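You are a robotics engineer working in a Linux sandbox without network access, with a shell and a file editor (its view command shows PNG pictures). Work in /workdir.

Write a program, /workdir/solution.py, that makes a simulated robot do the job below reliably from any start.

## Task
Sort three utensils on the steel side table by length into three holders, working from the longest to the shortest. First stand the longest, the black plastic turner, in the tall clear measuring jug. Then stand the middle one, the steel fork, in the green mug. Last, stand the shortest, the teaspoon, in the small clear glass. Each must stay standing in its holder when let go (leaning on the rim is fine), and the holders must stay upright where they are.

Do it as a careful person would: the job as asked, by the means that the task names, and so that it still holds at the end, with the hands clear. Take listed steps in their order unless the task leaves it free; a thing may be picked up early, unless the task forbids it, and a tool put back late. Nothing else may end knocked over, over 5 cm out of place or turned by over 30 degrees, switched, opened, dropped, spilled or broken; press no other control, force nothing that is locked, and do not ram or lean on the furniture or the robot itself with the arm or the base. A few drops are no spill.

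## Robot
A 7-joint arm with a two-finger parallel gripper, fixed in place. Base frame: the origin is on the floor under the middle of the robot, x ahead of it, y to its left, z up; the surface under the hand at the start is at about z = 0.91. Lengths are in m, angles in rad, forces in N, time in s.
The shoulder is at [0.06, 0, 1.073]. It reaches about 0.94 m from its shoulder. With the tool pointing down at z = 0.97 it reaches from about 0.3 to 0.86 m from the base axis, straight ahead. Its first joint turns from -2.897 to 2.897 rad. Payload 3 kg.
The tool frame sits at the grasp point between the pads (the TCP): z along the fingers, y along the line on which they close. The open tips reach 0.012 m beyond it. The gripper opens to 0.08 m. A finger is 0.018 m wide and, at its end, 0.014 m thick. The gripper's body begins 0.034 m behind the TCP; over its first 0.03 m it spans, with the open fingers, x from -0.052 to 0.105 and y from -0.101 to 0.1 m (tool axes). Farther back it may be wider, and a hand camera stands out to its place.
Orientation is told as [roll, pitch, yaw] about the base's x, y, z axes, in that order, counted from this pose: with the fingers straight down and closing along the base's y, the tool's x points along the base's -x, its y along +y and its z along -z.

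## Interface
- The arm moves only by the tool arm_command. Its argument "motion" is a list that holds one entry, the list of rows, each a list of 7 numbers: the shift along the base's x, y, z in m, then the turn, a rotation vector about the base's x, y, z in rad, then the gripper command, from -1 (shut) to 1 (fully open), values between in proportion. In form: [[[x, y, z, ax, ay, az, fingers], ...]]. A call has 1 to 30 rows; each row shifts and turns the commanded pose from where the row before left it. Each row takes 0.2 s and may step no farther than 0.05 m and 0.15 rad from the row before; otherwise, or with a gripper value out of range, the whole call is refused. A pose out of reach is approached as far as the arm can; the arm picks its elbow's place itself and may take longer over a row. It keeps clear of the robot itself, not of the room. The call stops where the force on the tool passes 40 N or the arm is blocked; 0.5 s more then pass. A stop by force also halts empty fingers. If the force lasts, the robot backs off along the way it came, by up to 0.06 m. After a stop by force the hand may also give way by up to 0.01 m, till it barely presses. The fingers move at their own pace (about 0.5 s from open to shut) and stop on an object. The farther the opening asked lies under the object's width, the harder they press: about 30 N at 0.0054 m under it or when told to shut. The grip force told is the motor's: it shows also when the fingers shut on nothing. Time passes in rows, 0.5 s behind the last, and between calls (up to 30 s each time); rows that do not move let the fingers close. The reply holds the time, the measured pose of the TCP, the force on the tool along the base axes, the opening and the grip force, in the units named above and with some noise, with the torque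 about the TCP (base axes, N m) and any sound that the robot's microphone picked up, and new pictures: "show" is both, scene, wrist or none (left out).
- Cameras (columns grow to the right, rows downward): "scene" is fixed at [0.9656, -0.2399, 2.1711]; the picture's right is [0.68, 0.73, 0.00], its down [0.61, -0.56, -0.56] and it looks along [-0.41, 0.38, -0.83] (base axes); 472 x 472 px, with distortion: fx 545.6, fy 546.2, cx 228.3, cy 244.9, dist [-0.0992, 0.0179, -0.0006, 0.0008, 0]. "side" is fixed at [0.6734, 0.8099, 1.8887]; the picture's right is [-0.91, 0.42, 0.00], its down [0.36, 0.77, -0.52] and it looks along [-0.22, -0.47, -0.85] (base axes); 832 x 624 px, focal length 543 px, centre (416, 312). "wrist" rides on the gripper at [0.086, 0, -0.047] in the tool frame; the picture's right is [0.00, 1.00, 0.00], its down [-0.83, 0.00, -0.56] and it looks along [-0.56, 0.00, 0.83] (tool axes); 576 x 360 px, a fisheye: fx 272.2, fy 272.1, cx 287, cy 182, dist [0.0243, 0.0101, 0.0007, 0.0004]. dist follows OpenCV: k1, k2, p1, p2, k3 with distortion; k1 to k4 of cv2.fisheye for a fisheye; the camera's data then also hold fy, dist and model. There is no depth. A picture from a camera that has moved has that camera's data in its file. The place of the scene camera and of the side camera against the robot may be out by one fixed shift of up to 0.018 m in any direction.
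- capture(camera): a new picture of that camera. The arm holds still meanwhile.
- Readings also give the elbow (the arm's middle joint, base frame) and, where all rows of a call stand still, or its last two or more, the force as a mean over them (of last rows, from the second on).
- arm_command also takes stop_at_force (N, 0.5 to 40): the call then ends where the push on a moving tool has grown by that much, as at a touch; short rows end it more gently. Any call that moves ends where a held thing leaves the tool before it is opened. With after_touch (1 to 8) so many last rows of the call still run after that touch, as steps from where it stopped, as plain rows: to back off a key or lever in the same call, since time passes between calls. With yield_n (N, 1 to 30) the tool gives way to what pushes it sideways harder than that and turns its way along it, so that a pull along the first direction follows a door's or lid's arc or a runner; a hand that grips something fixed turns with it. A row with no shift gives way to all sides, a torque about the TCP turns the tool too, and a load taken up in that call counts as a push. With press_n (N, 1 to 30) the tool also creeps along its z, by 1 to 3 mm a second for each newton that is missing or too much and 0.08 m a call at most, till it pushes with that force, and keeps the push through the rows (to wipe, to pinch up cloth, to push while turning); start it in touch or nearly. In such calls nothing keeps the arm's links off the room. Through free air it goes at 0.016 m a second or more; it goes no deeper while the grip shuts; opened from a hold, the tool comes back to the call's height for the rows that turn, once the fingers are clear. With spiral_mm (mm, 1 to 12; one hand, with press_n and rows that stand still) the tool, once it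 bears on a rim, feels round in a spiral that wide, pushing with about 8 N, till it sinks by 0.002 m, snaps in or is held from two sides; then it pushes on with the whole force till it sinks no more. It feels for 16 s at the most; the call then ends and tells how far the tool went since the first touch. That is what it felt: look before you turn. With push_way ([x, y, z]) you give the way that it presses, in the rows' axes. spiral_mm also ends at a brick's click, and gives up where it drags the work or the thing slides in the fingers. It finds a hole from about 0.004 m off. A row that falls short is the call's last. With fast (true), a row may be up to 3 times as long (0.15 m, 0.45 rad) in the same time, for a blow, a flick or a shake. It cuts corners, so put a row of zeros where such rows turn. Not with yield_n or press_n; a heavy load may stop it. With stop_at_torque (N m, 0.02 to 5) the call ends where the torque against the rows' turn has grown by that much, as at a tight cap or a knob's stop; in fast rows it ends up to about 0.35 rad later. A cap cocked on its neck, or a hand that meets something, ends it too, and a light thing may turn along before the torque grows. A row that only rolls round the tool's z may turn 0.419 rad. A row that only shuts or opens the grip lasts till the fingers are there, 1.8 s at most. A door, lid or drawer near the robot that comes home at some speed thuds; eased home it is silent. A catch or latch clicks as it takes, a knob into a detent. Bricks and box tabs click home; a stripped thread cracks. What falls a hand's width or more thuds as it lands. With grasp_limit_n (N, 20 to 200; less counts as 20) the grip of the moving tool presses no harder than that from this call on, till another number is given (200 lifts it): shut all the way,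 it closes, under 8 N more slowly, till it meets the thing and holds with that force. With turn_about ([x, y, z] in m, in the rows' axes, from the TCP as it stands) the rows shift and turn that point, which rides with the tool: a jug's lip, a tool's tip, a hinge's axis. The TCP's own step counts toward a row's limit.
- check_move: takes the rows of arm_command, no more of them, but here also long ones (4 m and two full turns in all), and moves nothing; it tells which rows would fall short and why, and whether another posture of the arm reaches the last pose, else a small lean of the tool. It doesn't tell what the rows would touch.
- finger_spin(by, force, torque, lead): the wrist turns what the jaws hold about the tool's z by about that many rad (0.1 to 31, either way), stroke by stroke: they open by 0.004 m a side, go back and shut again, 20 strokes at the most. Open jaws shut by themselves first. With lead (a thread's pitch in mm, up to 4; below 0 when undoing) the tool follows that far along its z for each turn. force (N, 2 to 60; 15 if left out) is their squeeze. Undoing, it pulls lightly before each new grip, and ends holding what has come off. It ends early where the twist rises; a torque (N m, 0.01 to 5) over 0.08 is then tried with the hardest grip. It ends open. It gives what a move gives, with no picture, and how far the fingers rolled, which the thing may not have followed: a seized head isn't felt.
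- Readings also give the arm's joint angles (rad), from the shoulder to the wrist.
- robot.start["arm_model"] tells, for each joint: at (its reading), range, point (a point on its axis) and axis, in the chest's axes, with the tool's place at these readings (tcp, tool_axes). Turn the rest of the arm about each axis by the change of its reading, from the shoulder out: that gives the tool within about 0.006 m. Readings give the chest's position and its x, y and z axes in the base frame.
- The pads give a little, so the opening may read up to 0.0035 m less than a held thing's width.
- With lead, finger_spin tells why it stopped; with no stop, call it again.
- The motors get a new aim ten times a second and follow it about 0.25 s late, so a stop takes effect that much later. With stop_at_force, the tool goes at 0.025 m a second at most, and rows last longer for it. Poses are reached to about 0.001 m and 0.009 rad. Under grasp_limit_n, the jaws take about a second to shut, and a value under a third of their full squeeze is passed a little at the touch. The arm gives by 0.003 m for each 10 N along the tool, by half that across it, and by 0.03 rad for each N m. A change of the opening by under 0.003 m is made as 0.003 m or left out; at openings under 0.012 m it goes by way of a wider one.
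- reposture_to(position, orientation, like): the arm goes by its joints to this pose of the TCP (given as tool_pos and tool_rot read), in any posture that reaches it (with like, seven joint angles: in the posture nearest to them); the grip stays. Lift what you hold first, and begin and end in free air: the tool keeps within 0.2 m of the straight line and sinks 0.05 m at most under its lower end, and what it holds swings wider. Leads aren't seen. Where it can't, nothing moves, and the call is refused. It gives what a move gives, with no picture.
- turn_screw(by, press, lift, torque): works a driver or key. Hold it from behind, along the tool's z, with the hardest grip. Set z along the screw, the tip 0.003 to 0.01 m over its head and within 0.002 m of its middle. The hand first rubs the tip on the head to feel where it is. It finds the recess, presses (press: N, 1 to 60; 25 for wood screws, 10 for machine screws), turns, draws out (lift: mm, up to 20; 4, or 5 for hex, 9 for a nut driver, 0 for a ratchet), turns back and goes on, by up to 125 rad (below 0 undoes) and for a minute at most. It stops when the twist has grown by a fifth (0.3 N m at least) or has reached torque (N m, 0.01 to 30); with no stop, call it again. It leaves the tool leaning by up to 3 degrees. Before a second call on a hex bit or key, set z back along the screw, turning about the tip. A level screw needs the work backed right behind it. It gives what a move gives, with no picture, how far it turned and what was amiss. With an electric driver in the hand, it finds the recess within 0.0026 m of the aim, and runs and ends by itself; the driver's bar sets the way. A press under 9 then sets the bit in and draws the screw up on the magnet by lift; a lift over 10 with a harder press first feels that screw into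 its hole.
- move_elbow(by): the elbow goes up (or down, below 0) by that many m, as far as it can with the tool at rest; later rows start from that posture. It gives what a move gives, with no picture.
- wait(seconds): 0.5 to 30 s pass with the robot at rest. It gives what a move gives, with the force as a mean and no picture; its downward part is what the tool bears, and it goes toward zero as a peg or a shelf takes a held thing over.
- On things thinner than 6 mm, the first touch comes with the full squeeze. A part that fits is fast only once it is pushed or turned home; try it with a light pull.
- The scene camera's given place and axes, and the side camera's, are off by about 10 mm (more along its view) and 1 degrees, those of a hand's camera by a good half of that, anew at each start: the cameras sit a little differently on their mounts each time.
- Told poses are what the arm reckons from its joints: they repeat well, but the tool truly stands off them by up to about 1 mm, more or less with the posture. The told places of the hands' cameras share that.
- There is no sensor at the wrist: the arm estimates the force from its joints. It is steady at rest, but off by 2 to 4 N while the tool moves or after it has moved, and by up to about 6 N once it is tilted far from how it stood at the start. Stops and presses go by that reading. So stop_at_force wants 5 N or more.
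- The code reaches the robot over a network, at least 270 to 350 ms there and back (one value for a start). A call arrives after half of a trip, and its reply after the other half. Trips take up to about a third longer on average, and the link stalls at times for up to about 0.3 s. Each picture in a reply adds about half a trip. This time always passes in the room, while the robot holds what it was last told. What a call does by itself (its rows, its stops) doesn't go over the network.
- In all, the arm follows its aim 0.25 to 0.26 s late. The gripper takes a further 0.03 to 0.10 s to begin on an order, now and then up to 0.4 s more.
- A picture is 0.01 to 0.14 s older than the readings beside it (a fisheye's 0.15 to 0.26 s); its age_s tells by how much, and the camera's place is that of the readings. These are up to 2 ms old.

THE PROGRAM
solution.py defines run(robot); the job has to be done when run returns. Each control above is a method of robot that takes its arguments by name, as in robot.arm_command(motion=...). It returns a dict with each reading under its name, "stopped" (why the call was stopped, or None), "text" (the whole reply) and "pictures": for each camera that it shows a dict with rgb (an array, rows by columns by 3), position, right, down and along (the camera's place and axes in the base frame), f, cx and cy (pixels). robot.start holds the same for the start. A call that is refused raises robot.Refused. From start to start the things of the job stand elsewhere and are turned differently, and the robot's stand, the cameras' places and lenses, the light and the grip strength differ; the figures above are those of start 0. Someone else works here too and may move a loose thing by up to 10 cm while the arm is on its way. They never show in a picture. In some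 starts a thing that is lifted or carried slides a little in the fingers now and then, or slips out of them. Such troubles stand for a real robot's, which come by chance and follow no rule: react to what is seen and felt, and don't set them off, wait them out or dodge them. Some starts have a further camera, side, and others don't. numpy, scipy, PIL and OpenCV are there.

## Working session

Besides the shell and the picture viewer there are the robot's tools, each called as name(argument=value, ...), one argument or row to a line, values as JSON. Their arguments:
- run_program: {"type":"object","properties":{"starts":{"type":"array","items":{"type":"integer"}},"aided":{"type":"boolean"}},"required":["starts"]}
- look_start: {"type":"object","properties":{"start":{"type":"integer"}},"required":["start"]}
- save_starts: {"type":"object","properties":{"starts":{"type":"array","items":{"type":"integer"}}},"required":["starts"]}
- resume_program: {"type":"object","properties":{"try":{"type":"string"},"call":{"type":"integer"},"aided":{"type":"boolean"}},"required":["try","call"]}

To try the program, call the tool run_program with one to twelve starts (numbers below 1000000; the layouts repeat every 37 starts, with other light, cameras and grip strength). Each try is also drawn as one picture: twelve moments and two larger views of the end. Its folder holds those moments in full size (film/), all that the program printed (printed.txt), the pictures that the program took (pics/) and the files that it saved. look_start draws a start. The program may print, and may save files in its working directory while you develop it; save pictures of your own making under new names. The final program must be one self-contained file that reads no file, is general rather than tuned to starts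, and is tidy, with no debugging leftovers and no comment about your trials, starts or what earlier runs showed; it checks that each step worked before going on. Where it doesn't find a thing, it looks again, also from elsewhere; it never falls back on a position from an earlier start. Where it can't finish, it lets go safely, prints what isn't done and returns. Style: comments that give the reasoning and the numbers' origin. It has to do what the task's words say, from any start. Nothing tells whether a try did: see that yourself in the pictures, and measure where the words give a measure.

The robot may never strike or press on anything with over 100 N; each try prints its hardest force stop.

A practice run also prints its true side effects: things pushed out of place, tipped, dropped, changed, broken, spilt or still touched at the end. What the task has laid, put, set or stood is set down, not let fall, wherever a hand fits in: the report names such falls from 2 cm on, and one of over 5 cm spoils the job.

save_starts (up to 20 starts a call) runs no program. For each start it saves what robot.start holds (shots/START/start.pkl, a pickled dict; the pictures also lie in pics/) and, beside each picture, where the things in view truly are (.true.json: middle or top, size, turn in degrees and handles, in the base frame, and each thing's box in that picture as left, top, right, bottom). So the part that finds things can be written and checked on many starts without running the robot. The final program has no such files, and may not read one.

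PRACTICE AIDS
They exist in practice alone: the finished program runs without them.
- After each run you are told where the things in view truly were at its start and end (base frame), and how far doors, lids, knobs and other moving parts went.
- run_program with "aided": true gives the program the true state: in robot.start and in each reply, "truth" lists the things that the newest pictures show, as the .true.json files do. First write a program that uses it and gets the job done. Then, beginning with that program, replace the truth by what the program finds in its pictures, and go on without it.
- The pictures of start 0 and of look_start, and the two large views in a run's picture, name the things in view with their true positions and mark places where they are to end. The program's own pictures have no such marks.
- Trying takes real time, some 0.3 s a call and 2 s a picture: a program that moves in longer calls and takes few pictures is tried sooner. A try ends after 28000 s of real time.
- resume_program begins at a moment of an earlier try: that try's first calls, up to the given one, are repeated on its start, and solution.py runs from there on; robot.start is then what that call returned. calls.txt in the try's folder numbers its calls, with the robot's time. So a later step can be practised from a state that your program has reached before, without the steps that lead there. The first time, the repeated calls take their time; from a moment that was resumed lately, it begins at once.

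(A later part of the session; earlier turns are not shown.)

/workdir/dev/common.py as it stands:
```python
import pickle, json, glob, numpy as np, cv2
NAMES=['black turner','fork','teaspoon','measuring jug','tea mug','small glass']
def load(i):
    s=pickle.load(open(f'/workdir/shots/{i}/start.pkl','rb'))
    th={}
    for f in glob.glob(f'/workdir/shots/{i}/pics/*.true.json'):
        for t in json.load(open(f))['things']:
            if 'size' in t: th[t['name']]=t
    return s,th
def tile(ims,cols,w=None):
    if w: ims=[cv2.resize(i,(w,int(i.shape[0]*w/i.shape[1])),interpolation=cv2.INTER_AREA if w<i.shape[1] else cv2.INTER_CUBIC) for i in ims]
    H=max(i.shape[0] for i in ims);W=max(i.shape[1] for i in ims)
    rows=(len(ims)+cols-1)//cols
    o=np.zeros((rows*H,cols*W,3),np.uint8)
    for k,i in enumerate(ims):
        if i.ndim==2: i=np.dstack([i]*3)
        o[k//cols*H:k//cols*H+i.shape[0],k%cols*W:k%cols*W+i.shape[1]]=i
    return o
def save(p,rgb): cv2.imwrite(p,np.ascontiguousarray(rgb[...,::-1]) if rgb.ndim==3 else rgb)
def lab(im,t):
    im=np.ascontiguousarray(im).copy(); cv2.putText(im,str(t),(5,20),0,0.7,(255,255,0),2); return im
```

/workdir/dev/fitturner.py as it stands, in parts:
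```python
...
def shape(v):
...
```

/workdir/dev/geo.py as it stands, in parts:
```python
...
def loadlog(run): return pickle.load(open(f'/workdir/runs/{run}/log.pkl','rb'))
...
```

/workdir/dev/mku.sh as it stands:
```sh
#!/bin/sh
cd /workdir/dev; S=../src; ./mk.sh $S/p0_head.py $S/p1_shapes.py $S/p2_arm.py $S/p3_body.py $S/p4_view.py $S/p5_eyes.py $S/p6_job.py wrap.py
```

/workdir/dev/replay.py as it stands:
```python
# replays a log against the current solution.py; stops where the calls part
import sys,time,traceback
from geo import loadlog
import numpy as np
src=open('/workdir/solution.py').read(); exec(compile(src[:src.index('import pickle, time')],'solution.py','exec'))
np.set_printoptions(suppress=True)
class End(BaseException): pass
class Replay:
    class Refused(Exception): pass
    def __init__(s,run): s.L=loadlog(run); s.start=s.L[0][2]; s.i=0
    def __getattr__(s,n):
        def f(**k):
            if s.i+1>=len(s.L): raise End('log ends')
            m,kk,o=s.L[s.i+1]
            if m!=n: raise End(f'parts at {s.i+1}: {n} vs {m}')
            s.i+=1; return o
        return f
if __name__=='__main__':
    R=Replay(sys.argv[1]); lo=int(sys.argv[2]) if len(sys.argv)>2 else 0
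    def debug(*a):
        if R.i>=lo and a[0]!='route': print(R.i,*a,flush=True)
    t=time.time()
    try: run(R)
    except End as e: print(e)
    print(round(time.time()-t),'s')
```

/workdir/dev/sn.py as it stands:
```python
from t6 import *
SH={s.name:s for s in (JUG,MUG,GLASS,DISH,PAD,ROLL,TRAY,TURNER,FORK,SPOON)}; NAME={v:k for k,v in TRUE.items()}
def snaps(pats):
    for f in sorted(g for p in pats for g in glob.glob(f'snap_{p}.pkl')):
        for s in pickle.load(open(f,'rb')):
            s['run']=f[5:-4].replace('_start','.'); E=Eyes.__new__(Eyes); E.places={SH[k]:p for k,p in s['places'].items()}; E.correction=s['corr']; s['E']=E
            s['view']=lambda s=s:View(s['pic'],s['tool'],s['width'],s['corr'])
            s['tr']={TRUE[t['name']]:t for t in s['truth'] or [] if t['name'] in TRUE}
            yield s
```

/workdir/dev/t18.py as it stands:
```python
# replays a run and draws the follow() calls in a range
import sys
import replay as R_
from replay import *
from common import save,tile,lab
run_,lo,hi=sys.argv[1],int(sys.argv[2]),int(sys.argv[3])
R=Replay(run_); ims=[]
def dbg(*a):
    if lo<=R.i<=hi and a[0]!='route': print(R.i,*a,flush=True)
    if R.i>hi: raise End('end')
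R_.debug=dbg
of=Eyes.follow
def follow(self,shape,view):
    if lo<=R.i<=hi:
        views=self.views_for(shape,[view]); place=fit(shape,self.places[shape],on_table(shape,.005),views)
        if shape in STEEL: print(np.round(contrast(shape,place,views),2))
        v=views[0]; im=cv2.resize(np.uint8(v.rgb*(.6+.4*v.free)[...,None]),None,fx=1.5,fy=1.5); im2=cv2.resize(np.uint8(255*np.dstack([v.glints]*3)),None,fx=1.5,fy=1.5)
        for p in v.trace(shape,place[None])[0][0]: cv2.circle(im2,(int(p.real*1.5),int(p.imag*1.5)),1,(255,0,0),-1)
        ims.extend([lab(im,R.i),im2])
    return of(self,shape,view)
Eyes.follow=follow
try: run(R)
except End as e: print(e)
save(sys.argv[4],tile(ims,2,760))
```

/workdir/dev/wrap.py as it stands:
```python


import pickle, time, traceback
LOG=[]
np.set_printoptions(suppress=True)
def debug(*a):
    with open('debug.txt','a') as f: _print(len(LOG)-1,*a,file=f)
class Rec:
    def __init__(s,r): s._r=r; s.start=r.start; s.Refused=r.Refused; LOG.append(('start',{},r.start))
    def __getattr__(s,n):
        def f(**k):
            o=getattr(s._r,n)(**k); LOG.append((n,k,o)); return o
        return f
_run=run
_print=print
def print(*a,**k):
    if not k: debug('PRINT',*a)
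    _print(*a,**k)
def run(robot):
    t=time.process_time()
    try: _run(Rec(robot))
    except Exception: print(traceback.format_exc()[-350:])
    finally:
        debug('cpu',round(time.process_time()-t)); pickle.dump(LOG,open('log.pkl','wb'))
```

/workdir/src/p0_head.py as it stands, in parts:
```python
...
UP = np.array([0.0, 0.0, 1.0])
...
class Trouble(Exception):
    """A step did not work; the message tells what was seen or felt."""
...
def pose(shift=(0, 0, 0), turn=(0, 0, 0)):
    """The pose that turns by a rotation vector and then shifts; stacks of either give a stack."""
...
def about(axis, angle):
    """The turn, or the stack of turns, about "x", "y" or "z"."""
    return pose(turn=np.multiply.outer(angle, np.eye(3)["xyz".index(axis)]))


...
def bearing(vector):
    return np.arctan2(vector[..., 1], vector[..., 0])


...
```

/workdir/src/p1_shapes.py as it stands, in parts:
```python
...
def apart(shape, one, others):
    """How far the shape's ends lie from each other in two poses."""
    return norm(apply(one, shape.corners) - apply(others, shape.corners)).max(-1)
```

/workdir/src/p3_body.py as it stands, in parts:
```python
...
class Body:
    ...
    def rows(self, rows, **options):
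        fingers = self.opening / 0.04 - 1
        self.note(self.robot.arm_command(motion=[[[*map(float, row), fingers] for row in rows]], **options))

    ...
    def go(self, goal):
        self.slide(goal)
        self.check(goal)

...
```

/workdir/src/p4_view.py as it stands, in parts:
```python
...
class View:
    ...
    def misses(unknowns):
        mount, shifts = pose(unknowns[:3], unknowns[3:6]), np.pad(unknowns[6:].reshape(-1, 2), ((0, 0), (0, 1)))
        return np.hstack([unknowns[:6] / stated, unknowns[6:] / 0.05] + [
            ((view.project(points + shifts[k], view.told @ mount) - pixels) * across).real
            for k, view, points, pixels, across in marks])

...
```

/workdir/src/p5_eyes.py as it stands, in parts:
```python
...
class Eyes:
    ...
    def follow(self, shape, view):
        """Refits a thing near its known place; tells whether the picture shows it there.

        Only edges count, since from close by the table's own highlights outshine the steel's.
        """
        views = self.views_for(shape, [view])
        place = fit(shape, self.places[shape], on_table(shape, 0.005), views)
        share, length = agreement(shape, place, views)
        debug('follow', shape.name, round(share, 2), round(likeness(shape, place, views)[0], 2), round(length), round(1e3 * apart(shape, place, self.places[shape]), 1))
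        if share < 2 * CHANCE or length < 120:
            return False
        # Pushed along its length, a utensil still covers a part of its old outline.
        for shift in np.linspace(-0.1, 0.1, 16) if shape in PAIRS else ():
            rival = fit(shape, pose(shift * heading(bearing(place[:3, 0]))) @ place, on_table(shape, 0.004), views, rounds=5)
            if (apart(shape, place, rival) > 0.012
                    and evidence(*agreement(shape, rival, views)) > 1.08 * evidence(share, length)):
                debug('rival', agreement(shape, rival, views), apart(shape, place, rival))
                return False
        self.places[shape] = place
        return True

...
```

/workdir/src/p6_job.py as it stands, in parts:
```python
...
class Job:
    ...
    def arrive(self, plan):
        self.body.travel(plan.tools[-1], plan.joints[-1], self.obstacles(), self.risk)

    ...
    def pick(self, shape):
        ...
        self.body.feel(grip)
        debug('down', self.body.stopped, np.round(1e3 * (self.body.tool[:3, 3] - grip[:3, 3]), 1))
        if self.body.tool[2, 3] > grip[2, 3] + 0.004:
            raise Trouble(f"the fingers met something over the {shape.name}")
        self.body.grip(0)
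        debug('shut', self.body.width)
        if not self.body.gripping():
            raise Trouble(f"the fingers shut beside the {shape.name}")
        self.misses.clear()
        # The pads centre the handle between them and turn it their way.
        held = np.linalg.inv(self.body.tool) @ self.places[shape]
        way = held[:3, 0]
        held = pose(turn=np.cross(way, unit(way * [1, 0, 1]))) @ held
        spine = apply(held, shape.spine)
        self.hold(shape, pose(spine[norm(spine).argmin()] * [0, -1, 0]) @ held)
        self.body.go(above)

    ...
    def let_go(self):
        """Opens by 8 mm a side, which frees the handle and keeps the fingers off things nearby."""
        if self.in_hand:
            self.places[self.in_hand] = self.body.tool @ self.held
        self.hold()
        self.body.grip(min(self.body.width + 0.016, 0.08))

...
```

View /workdir/dev/a.png

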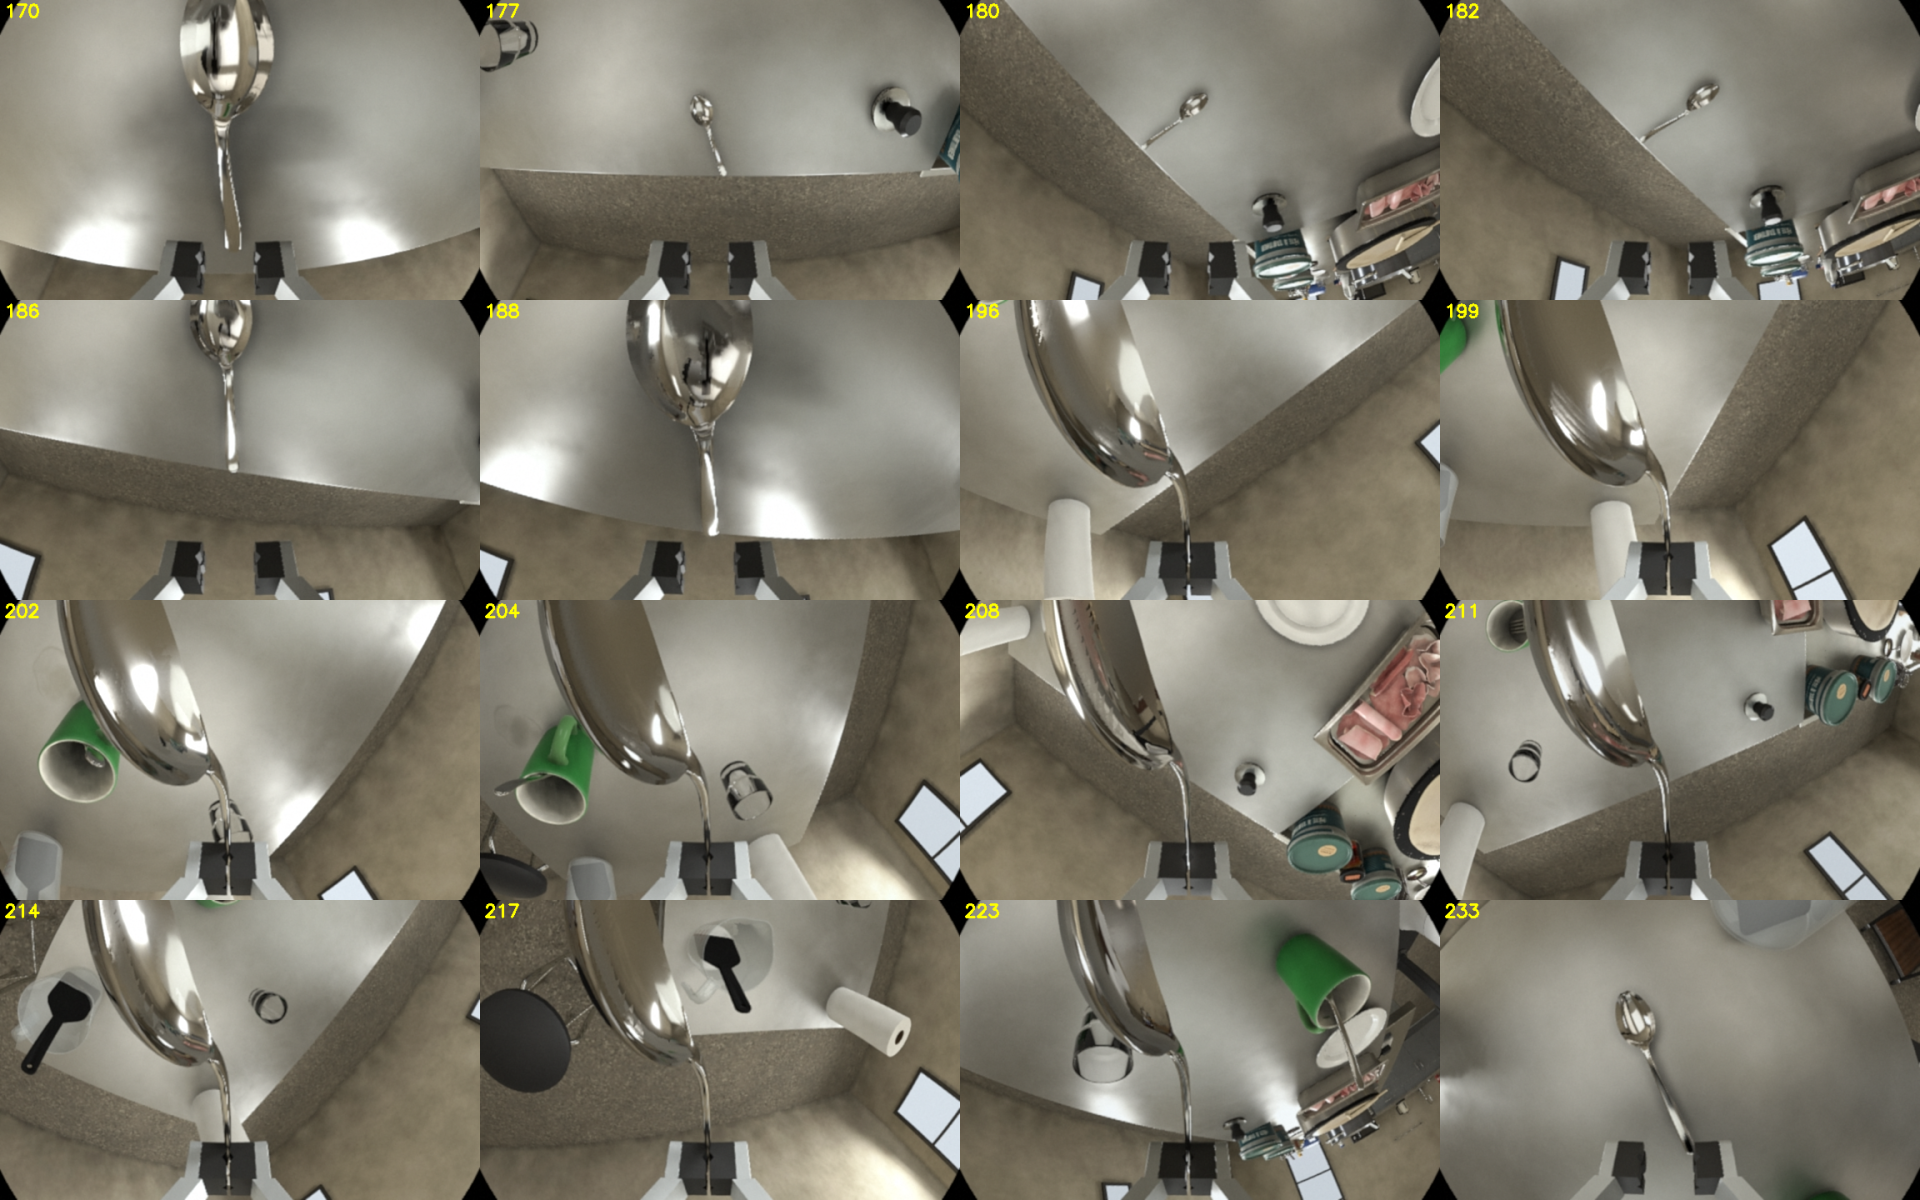

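```bash
cd /workdir/dev; export OMP_NUM_THREADS=1; python t18.py 013_start17 48 50 a.png; python t18.py 013_start5 232 233 b.png 2>&1 | tail -3
```

```text
48 follow turner 0.77 0.77 403 4.5
50 follow turner 0.5 0.5 300 1.4
50 rival (np.float64(0.6191600092962557), np.float64(227.20780733799242)) 0.014279388662319361
Trouble: the turner is not where it was.
end
233 follow teaspoon 0.23 0.16 473 20.3
Trouble: the teaspoon is not where it was.
end
```

View /workdir/dev/a.png

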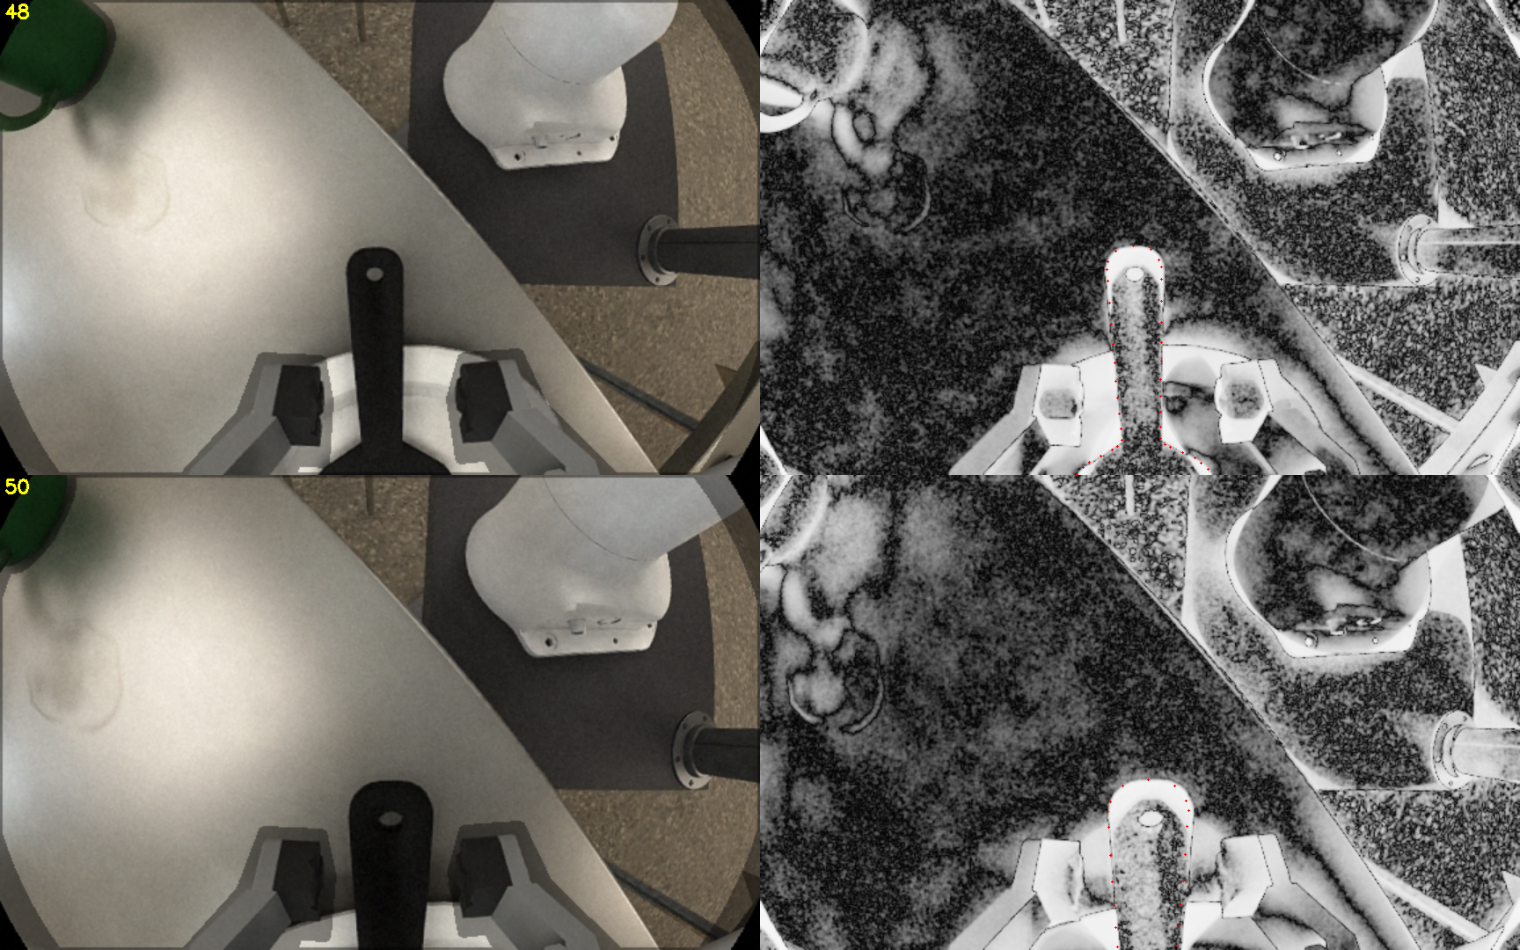

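```bash
cd /workdir/src; python - <<'E'
p='p5_eyes.py'; s=open(p).read()
s=s.replace("if (apart(shape, place, rival) > 0.012\n","if (apart(shape, place, rival) > 0.025\n")
open(p,'w').write(s)
p='p6_job.py'; s=open(p).read()
s=s.replace('''        self.misses.clear()
''','''        if self.body.width < shape.thickness + 0.001:
            self.let_go()
            raise Trouble(f"the fingers rolled the {shape.name} onto its side")
        self.misses.clear()
''')
open(p,'w').write(s)
E
cd ../dev; cat > drop.py <<'E'


_pick=Job.pick; DROPS=[]; RNG=np.random.default_rng()
def pick(self,shape):
    if not DROPS: DROPS.append(self.places[shape].copy())
    _pick(self,shape)
    if not self.in_hand: return
    if len(DROPS)>6: self.body.go(pose(-.06*UP)@self.body.tool); self.let_go(); raise SystemError('enough')
    n=200; P=DROPS[0]
    off=np.c_[RNG.normal(0,.03,(n,2)),RNG.uniform(.06,.09,n)]
    tools=pose(P[:3,3]+off)@about('z',bearing(P[:3,0])+RNG.normal(0,.4,n))@about('y',RNG.uniform(0,.4,n))@about('x',RNG.normal(0,.2,n)+np.pi*(self.held[2,2]>0))@np.linalg.inv(self.held)
    plans=self.plans(tools[:,None],RNG.uniform(0,5,n),load=self.body.load)
    DROPS.append(0)
    if plans: self.arrive(plans[0])
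    self.body.opening=.035; self.body.rows(np.zeros((4,6))); self.body.opening=0; self.body.rows(np.zeros((2,6)))
    raise Trouble('the DROP')
Job.pick=pick
E
S=../src; ./mk.sh $S/p0_head.py $S/p1_shapes.py $S/p2_arm.py $S/p3_body.py $S/p4_view.py $S/p5_eyes.py $S/p6_job.py wrap.py drop.py; tail -3 ../solution.py
```

```text
    self.body.opening=.035; self.body.rows(np.zeros((4,6))); self.body.opening=0; self.body.rows(np.zeros((2,6)))
    raise Trouble('the DROP')
Job.pick=pick
```

run_program(
  starts=[0,15,22,11],
  aided=true,
)

```text
start 0: the program ran to its end; ended at 515 s after 302 calls; force stops 0; side effects: none; picture: runs/014_start0/film.png
truly, at the start (base frame, m): black turner middle [0.186, 0.358, 0.932], turned -85.0 degrees; measuring jug middle [0.612, 0.158, 0.982], turned -10.0 degrees; fork middle [0.704, 0.472, 0.921], turned -136.0 degrees; tea mug middle [0.35, 0.168, 0.957], turned -17.0 degrees; teaspoon middle [0.576, 0.701, 0.917], turned 3.0 degrees; small glass middle [0.427, 0.557, 0.95], turned 100.0 degrees
truly, at the end (base frame, m): black turner middle [0.174, 0.404, 0.935], turned -90.0 degrees; measuring jug middle [0.612, 0.158, 0.982], turned -10.0 degrees; fork middle [0.704, 0.472, 0.921], turned -136.0 degrees; tea mug middle [0.35, 0.168, 0.957], turned -17.0 degrees; teaspoon middle [0.576, 0.701, 0.917], turned 3.0 degrees; small glass middle [0.427, 0.557, 0.95], turned 100.0 degrees; white dish middle [0.172, 0.407, 0.921], turned 135.0 degrees; cured ham slice middle [0.052, 0.567, 0.953], its own corners [[0.07, 0.608, 0.953], [0.01, 0.55, 0.951], [0.033, 0.523, 0.957], [0.095, 0.583, 0.955]], 64% lying open; cured ham slice middle [-0.027, 0.53, 0.958], its own corners [[-0.002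, 0.533, 0.951], [-0.035, 0.554, 0.951], [-0.042, 0.536, 0.973], [-0.018, 0.523, 0.972]], 38% lying open; cured ham slice middle [-0.032, 0.558, 0.96], its own corners [[0.0, 0.546, 0.966], [-0.044, 0.582, 0.968], [-0.064, 0.546, 0.958], [-0.037, 0.537, 0.975]], 54% lying open; ham slice middle [0.009, 0.612, 0.961], its own corners [[0.026, 0.615, 0.976], [0.002, 0.639, 0.964], [-0.014, 0.594, 0.966], [0.021, 0.596, 0.969]], 46% lying open; cured ham slice middle [-0.013, 0.591, 0.956], its own corners [[0.023, 0.577, 0.954], [-0.015, 0.612, 0.966], [-0.046, 0.592, 0.953], [-0.015, 0.582, 0.968]], 37% lying open; cured ham slice middle [-0.033, 0.561, 0.95], its own corners [[0.027, 0.549, 0.95], [-0.053, 0.623, 0.95], [-0.089, 0.563, 0.95], [-0.024, 0.502, 0.95]], 100% lying open; ham slice middle [0.037, 0.627, 0.95], its own corners [[0.097, 0.61, 0.95], [0.031, 0.684, 0.95], [-0.02, 0.649, 0.95], [0.042, 0.568, 0.95]], 100% lying open; ham slice middle [0.079, 0.659, 0.958], its own corners [[0.12, 0.637, 0.952], [0.046, 0.693, 0.95], [0.043, 0.688, 0.953], [0.128, 0.633, 0.955]], 28% lying open; drain shelf middle [0.037, 0.626, 0.931], turned 133.0 degrees
Trouble: the DROP.
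Trouble: the fingers shut beside the turner.
Trouble: the DROP.
Trouble: the DROP.
Trouble: no grip reaches the turner.
Trouble: no grip reaches the turner.
Trouble: no grip reaches the turner.
Trouble: no grip reaches the turner.
Trouble: no grip reaches the turner.
Trouble: no grip reaches the turner.
Trouble: no grip reaches the turner.
Trouble: no grip reaches the turner.
Trouble: no grip reaches the turner.
Trouble: no grip reaches the turner.
Trouble: no grip reaches the turner.
Trouble: no grip reaches the turner.
Trouble: no grip reaches the turner.
Trouble: no grip reaches the turner.
Trouble: no grip reaches the turner.
Trouble: no grip reaches the turner.
Trouble: no grip reaches the turner.
Trouble: no grip reaches the turner.
Trouble: no grip reaches the turner.
Trouble: no grip reaches the turner.
Trouble: no grip reaches the turner.
Trouble: no grip reaches the turner.
Trouble: no grip reaches the turner.
Trouble: no grip reaches the turner.
Not done: the turner was not seen standing in the measuring jug.
Not done: the fork was not seen standing in the green mug.
Not done: the teaspoon was not seen standing in the small glass.

start 15: the program ran to its end; ended at 328 s after 191 calls; force stops 0; side effects: none; picture: runs/014_start15/film.png
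truly, at the start (base frame, m): black turner middle [0.435, 0.122, 0.932], turned -129.0 degrees; measuring jug middle [0.466, -0.405, 0.982], turned -142.0 degrees; fork middle [0.759, -0.149, 0.921], turned -93.0 degrees; tea mug middle [0.545, -0.086, 0.957], turned 126.0 degrees; teaspoon middle [0.645, 0.094, 0.917], turned 123.0 degrees; small glass middle [0.881, -0.108, 0.95], turned -167.0 degrees
truly, at the end (base frame, m): black turner middle [0.43, 0.112, 0.933], turned -116.0 degrees; measuring jug middle [0.466, -0.405, 0.982], turned -142.0 degrees; fork middle [0.759, -0.149, 0.921], turned -93.0 degrees; tea mug middle [0.545, -0.086, 0.957], turned 126.0 degrees; teaspoon middle [0.645, 0.094, 0.917], turned 123.0 degrees; small glass middle [0.881, -0.108, 0.95], turned -167.0 degrees; white dish middle [0.459, 0.167, 0.921], turned 90.0 degrees; cured ham slice middle [0.488, 0.365, 0.953], its own corners [[0.529, 0.38, 0.953], [0.446, 0.382, 0.951], [0.443, 0.347, 0.957], [0.529, 0.346, 0.955]], 64% lying open; cured ham slice middle [0.406, 0.394, 0.958], its own corners [[0.425, 0.379, 0.951], [0.417, 0.416, 0.951], [0.399, 0.409, 0.973], [0.406, 0.383, 0.972]], 38% lying open; cured ham slice middle [0.422, 0.417, 0.96], its own corners [[0.436, 0.386, 0.966], [0.43, 0.443, 0.968], [0.391, 0.431, 0.958], [0.403, 0.406, 0.975]], 54% lying open; cured ham slice middle [0.423, 0.42, 0.95], its own corners [[0.457, 0.369, 0.95], [0.453, 0.478, 0.95], [0.385, 0.461, 0.95], [0.388, 0.372, 0.95]], 100% lying open; cured ham slice middle [0.458, 0.427, 0.956], its own corners [[0.474, 0.392, 0.954], [0.472, 0.444, 0.966], [0.436, 0.451, 0.953], [0.451, 0.422, 0.968]], 37% lying open; drain shelf middle [0.519, 0.417, 0.931], turned 88.0 degrees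; ham pan middle [0.519, 0.417, 0.943], turned 88.0 degrees; ham slice middle [0.519, 0.418, 0.95], its own corners [[0.55, 0.363, 0.95], [0.556, 0.462, 0.95], [0.494, 0.473, 0.95], [0.481, 0.372, 0.95]], 100% lying open; ham slice middle [0.489, 0.427, 0.961], its own corners [[0.503, 0.417, 0.976], [0.503, 0.45, 0.964], [0.459, 0.43, 0.966], [0.486, 0.407, 0.969]], 46% lying open
Trouble: the DROP.
Trouble: the DROP.
Trouble: the DROP.
Trouble: the DROP.
Trouble: the DROP.
Trouble: the DROP.
lution.py", line 1458, in step
    self.pick(shape)
    ~~~~~~~~~^^^^^^^
  File "solution.py", line 1543, in pick
    if len(DROPS)>6: self.body.go(pose(-.06*UP)@self.body.tool); self.let_go(); raise SystemError('enough')
                                                                                ^^^^^^^^^^^^^^^^^^^^^^^^^^^
SystemError: enough

start 22: the program ran to its end; ended at 797 s after 426 calls; force stops 0; side effects: turner on the floor; picture: runs/014_start22/film.png
truly, at the start (base frame, m): black turner middle [0.222, 0.394, 0.932], turned -85.0 degrees; measuring jug middle [0.595, 0.013, 0.982], turned 73.0 degrees; fork middle [0.494, 0.314, 0.921], turned 110.0 degrees; tea mug middle [0.709, 0.226, 0.957], turned 34.0 degrees; teaspoon middle [0.361, 0.67, 0.917], turned -62.0 degrees; small glass middle [0.551, 0.668, 0.95], turned -49.0 degrees
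truly, at the end (base frame, m): black turner middle [0.113, 0.682, 0.002], turned -50.0 degrees; measuring jug middle [0.595, 0.013, 0.982], turned 73.0 degrees; fork middle [0.494, 0.314, 0.921], turned 110.0 degrees; tea mug middle [0.709, 0.226, 0.957], turned 34.0 degrees; teaspoon middle [0.361, 0.67, 0.917], turned -62.0 degrees; small glass middle [0.551, 0.668, 0.95], turned -49.0 degrees; cured ham slice middle [-0.029, 0.6, 0.957], its own corners [[-0.007, 0.612, 0.955], [-0.028, 0.618, 0.972], [-0.041, 0.574, 0.964], [-0.019, 0.583, 0.951]], 31% lying open; cured ham slice middle [0.004, 0.593, 0.96], its own corners [[0.036, 0.581, 0.966], [-0.009, 0.617, 0.968], [-0.028, 0.581, 0.958], [-0.001, 0.572, 0.975]], 54% lying open; cured ham slice middle [0.008, 0.566, 0.958], its own corners [[0.033, 0.569, 0.951], [0.001, 0.589, 0.951], [-0.007, 0.571, 0.973], [0.017, 0.558, 0.972]], 38% lying open; cured ham slice middle [0.003, 0.596, 0.95], its own corners [[0.062, 0.584, 0.95], [-0.018, 0.658, 0.95], [-0.054, 0.598, 0.95], [0.011, 0.537, 0.95]], 100% lying open; cured ham slice middle [0.022, 0.626, 0.956], its own corners [[0.058, 0.612, 0.954], [0.02, 0.648, 0.966], [-0.01, 0.628, 0.953], [0.021, 0.618, 0.968]], 37% lying open; ham slice middle [0.044, 0.648, 0.961], its own corners [[0.061, 0.65, 0.976], [0.037, 0.674, 0.964], [0.021, 0.629, 0.966], [0.056, 0.632, 0.969]], 46% lying open; ham slice middle [0.047, 0.669, 0.959], its own corners [[0.06, 0.656, 0.981], [0.039, 0.673, 0.974], [0.019, 0.657, 0.954], [0.067, 0.645, 0.957]], 35% lying open; cured ham slice middle [0.087, 0.603, 0.953], its own corners [[0.105, 0.643, 0.953], [0.046, 0.586, 0.951], [0.068, 0.559, 0.957], [0.13, 0.618, 0.955]], 64% lying open; ham slice middle [0.072, 0.662, 0.95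], its own corners [[0.132, 0.645, 0.95], [0.066, 0.72, 0.95], [0.015, 0.684, 0.95], [0.077, 0.604, 0.95]], 100% lying open; wooden crepe spreader middle [-0.171, 0.775, 1.012], turned 142.0 degrees
Trouble: the DROP.
Trouble: the DROP.
Trouble: the DROP.
Trouble: the turner is nowhere to be seen.
Trouble: the turner is not where it was.
Trouble: the turner is nowhere to be seen.
Trouble: the turner is not where it was.
Trouble: the turner is nowhere to be seen.
Trouble: no grip reaches the turner.
Trouble: no grip reaches the turner.
Trouble: no grip reaches the turner.
Trouble: no grip reaches the turner.
Trouble: no grip reaches the turner.
Trouble: no grip reaches the turner.
Trouble: no grip reaches the turner.
Trouble: no grip reaches the turner.
Trouble: no grip reaches the turner.
Trouble: no grip reaches the turner.
Trouble: no grip reaches the turner.
Trouble: no grip reaches the turner.
Trouble: no grip reaches the turner.
Trouble: no grip reaches the turner.
Trouble: no grip reaches the turner.
Trouble: no grip reaches the turner.
Trouble: no grip reaches the turner.
Trouble: no grip reaches the turner.
Trouble: no grip reaches the turner.
Trouble: no grip reaches the turner.
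Trouble: no grip reaches the turner.
Not done: the turner was not seen standing in the measuring jug.
Not done: the fork was not seen standing in the green mug.
Not done: the teaspoon was not seen standing in the small glass.

start 11: the program ran to its end; ended at 353 s after 224 calls; force stops 0; side effects: none; picture: runs/014_start11/film.png
truly, at the start (base frame, m): black turner middle [0.151, 0.323, 0.932], turned -85.0 degrees; measuring jug middle [0.554, 0.029, 0.982], turned -22.0 degrees; fork middle [0.67, 0.163, 0.921], turned -59.0 degrees; tea mug middle [0.501, 0.356, 0.957], turned -10.0 degrees; teaspoon middle [0.7, 0.482, 0.917], turned -49.0 degrees; small glass middle [0.385, 0.305, 0.95], turned 59.0 degrees; white dish middle [0.136, 0.372, 0.921], turned 135.0 degrees
truly, at the end (base frame, m): black turner middle [0.113, 0.334, 0.934], turned -88.0 degrees; measuring jug middle [0.554, 0.029, 0.982], turned -22.0 degrees; fork middle [0.67, 0.163, 0.921], turned -59.0 degrees; tea mug middle [0.501, 0.356, 0.957], turned -10.0 degrees; teaspoon middle [0.7, 0.482, 0.917], turned -49.0 degrees; small glass middle [0.385, 0.305, 0.95], turned 59.0 degrees; white dish middle [0.136, 0.372, 0.921], turned 135.0 degrees; cured ham slice middle [0.016, 0.532, 0.953], its own corners [[0.035, 0.572, 0.953], [-0.025, 0.515, 0.951], [-0.002, 0.488, 0.957], [0.059, 0.548, 0.955]], 64% lying open; cured ham slice middle [-0.063, 0.495, 0.958], its own corners [[-0.037, 0.498, 0.951], [-0.07, 0.518, 0.951], [-0.078, 0.5, 0.973], [-0.054, 0.487, 0.972]], 38% lying open; cured ham slice middle [-0.067, 0.522, 0.96], its own corners [[-0.035, 0.51, 0.966], [-0.08, 0.546, 0.968], [-0.099, 0.51, 0.958], [-0.072, 0.501, 0.975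]], 54% lying open; cured ham slice middle [-0.068, 0.525, 0.95], its own corners [[-0.009, 0.513, 0.95], [-0.088, 0.587, 0.95], [-0.124, 0.528, 0.95], [-0.06, 0.467, 0.95]], 100% lying open; cured ham slice middle [-0.049, 0.555, 0.956], its own corners [[-0.013, 0.541, 0.954], [-0.051, 0.577, 0.966], [-0.081, 0.557, 0.953], [-0.05, 0.547, 0.968]], 37% lying open; cured ham slice middle [-0.1, 0.529, 0.957], its own corners [[-0.077, 0.542, 0.955], [-0.098, 0.547, 0.972], [-0.112, 0.504, 0.964], [-0.09, 0.513, 0.951]], 31% lying open; ham slice middle [-0.027, 0.577, 0.961], its own corners [[-0.01, 0.58, 0.976], [-0.033, 0.603, 0.964], [-0.05, 0.558, 0.966], [-0.014, 0.561, 0.969]], 46% lying open; drain shelf middle [0.002, 0.591, 0.931], turned 133.0 degrees; ham pan middle [0.002, 0.591, 0.943], turned 133.0 degrees
Trouble: the DROP.
Trouble: the DROP.
Trouble: the DROP.
Trouble: the DROP.
Trouble: the DROP.
Trouble: the DROP.
lution.py", line 1458, in step
    self.pick(shape)
    ~~~~~~~~~^^^^^^^
  File "solution.py", line 1543, in pick
    if len(DROPS)>6: self.body.go(pose(-.06*UP)@self.body.tool); self.let_go(); raise SystemError('enough')
                                                                                ^^^^^^^^^^^^^^^^^^^^^^^^^^^
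SystemError: enough
```

```bash
cd /workdir/dev; cat > t22.py <<'E'
from sn import *
ims=[]
for run in sys.argv[1:]:
    L=loadlog(run); seen=None
    for l in open(f'/workdir/runs/{run}/debug.txt'):
        w=l.split()
        if w[1]=='follow' and prev[1]=='search':
            i=int(w[0]); t=[t for t in L[i][2]['truth'] if t['name']=='black turner']
            key=t and t[0]['centre']
            if key==seen: prev=w; continue
            seen=key; print(run[9:],' '.join(prev)[:110],w[3],t and (t[0]['centre'],t[0]['tilt'],t[0]['foot_top_z'])); ims.append(lab(L[i][2]['pictures']['wrist']['rgb'],f'{run[9:]}.{i}'))
        if w[1] in('pick','shut','down'): print('    ',l.strip()[:100])
        prev=w
save('a.png',tile(ims,5,384))
E
python t22.py 014_start0 014_start22 014_start11 014_start15 | sed 's/  */ /g'
```

```text
0 34 search turner [0.186 0.358] [ 0.84 1923.16] [2.75, 3.16, 4.6, 1.3, 1.17, 1.94] 0.77 ([0.186, 0.358, 0.932], 2, [0.915, 0.949])
 42 pick turner 39 3.74 [[-0.375, -0.0, -0.927], [-0.085, -0.0, 0.018]]
 50 down None [0.1 0.2 0.2]
 51 shut 0.0248
0 67 search turner [0.157 0.323] [ 0.82 1395.74] [3.31, 3.3, 4.08, 1.56, 1.4, 2.09] 0.82 ([0.158, 0.324, 0.938], 6, [0.915, 0.961])
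 67 pick turner 39 3.95 [[-0.375, -0.0, -0.927], [-0.085, 0.0, 0.018]]
 75 down None [-0.6 -0.3 -0. ]
 76 shut 0.0
0 87 search turner [0.174 0.359] [ 0.84 1267.1 ] [3.09, 2.86, 4.13, 1.42, 1.08, 1.8] 0.82 ([0.174, 0.359, 0.931], 2, [0.915, 0.948])
 87 pick turner 62 3.99 [[-0.545, -0.0, -0.839], [-0.085, 0.0, 0.018]]
 95 down None [1. 0.7 0.2]
 96 shut 0.025
0 111 search turner [0.175 0.365] [ 0.87 1419.07] [3.86, 3.62, 4.44, 2.09, 1.63, 2.37] 0.84 ([0.175, 0.364, 0.931], 2, [0.915, 0.947])
 111 pick turner 38 4.0 [[-0.375, -0.0, -0.927], [-0.085, 0.0, 0.018]]
 118 down None [-0.3 0.7 -0.5]
 119 shut 0.0248
0 133 search turner [0.174 0.408] [ 0.62 1316.59] [2.06, 1.94, 2.86, 2.26, 1.85, 2.48] 0.63 ([0.174, 0.404, 0.935], 5, [0.913, 0.958])
22 35 search turner [0.222 0.393] [ 0.8 1451.73] [2.24, 2.63, 4.0, 0.94, 0.95, 1.11] 0.77 ([0.222, 0.394, 0.932], 2, [0.915, 0.949])
 43 pick turner 15 3.63 [[-0.174, -0.0, -0.985], [-0.085, 0.0, 0.018]]
 50 down None [ 0.3 -0.3 -0. ]
 51 shut 0.0247
22 66 search turner [0.202 0.365] [ 0.69 1269.95] [2.61, 2.62, 3.21, 1.02, 0.89, 1.44] 0.7 ([0.203, 0.364, 0.937], 5, [0.915, 0.958])
 66 pick turner 38 3.28 [[-0.375, -0.0, -0.927], [-0.085, 0.0, 0.018]]
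 73 down None [ 0.4 0.1 -0. ]
 74 shut 0.0247
22 86 search turner [0.235 0.385] [ 0.84 1299.82] [3.72, 3.15, 4.15, 1.67, 1.4, 1.78] 0.82 ([0.235, 0.385, 0.934], 3, [0.915, 0.952])
 86 pick turner 1 0.55 [[0.602, -0.0, -0.799], [-0.085, 0.0, 0.018]]
 95 down None [-0.2 0.9 -0. ]
 96 shut 0.0247
22 109 search turner [-0.106 0.436] [ 0.35 614.22] [0.98, 0.69, 0.73, 0.89, 0.82, 0.71] 0.29 ([0.113, 0.682, 0.002], 174, [-0.022, 0.025])
 142 pick turner 63 4.37 [[-0.545, -0.0, -0.839], [-0.085, 0.0, 0.018]]
 190 pick turner 0 3.46 [[0.574, -0.0, -0.819], [-0.085, -0.0, 0.018]]
 196 pick turner 170 3.98 [[-0.0, -0.0, -1.0], [-0.035, 0.0, 0.013]]
11 34 search turner [0.15 0.322] [ 0.86 1857.45] [2.53, 3.08, 4.68, 1.63, 1.67, 1.72] 0.8 ([0.151, 0.323, 0.932], 2, [0.915, 0.949])
 41 pick turner 63 4.52 [[-0.545, -0.0, -0.839], [-0.085, 0.0, 0.018]]
 51 down None [-0.5 0.8 -0.5]
 52 shut 0.0246
11 72 search turner [0.1 0.304] [ 0.74 1305.77] [2.55, 2.62, 3.57, 1.16, 1.06, 0.91] 0.78 ([0.103, 0.306, 0.936], 4, [0.915, 0.957])
 72 pick turner 39 4.52 [[-0.375, -0.0, -0.927], [-0.085, 0.0, 0.018]]
 80 down None [0.1 1. 0.7]
 81 shut 0.0244
11 102 search turner [0.144 0.292] [ 0.72 1305.04] [2.58, 2.72, 3.43, 0.96, 1.02, 0.88] 0.75 ([0.147, 0.293, 0.937], 5, [0.915, 0.959])
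 102 pick turner 38 4.56 [[-0.375, -0.0, -0.927], [-0.085, 0.0, 0.018]]
 110 down None [-0.2 -0.5 0.3]
 111 shut 0.0244
11 131 search turner [0.142 0.312] [ 0.84 1319.75] [2.75, 2.69, 4.17, 0.95, 0.74, 0.85] 0.83 ([0.143, 0.313, 0.933], 3, [0.915, 0.951])
 131 pick turner 62 4.23 [[-0.545, -0.0, -0.839], [-0.085, 0.0, 0.018]]
 139 down None [-0.3 0.4 0.1]
 140 shut 0.0246
11 160 search turner [0.111 0.308] [ 0.8 1303.23] [3.09, 2.58, 3.88, 1.55, 1.34, 1.99] 0.8 ([0.111, 0.309, 0.934], 4, [0.915, 0.954])
 160 pick turner 38 4.43 [[-0.375, -0.0, -0.927], [-0.085, 0.0, 0.018]]
 168 down None [-0. 0.3 1.1]
 169 shut 0.0246
11 187 search turner [0.146 0.313] [ 0.87 1344.95] [3.59, 2.87, 4.34, 2.14, 1.55, 2.34] 0.85 ([0.146, 0.314, 0.933], 3, [0.915, 0.951])
 187 pick turner 39 4.28 [[-0.375, -0.0, -0.927], [-0.085, -0.0, 0.018]]
 195 down None [-0.2 -0.2 -0.4]
 196 shut 0.0246
11 212 search turner [0.111 0.335] [ 0.71 1320.91] [2.17, 1.86, 3.39, 1.08, 1.17, 0.88] 0.61 ([0.113, 0.335, 0.934], 9, [0.914, 0.954])
 212 pick turner 62 5.32 [[-0.545, -0.0, -0.839], [-0.085, 0.0, 0.018]]
 220 down None [ 0.3 -0. 0.2]
 221 shut 0.0252Traceback (most recent call last):
  File "/workdir/dev/t22.py", line 7, in <module>
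    if w[1]=='follow' and prev[1]=='search':
       ~^^^
IndexError: list index out of range
```

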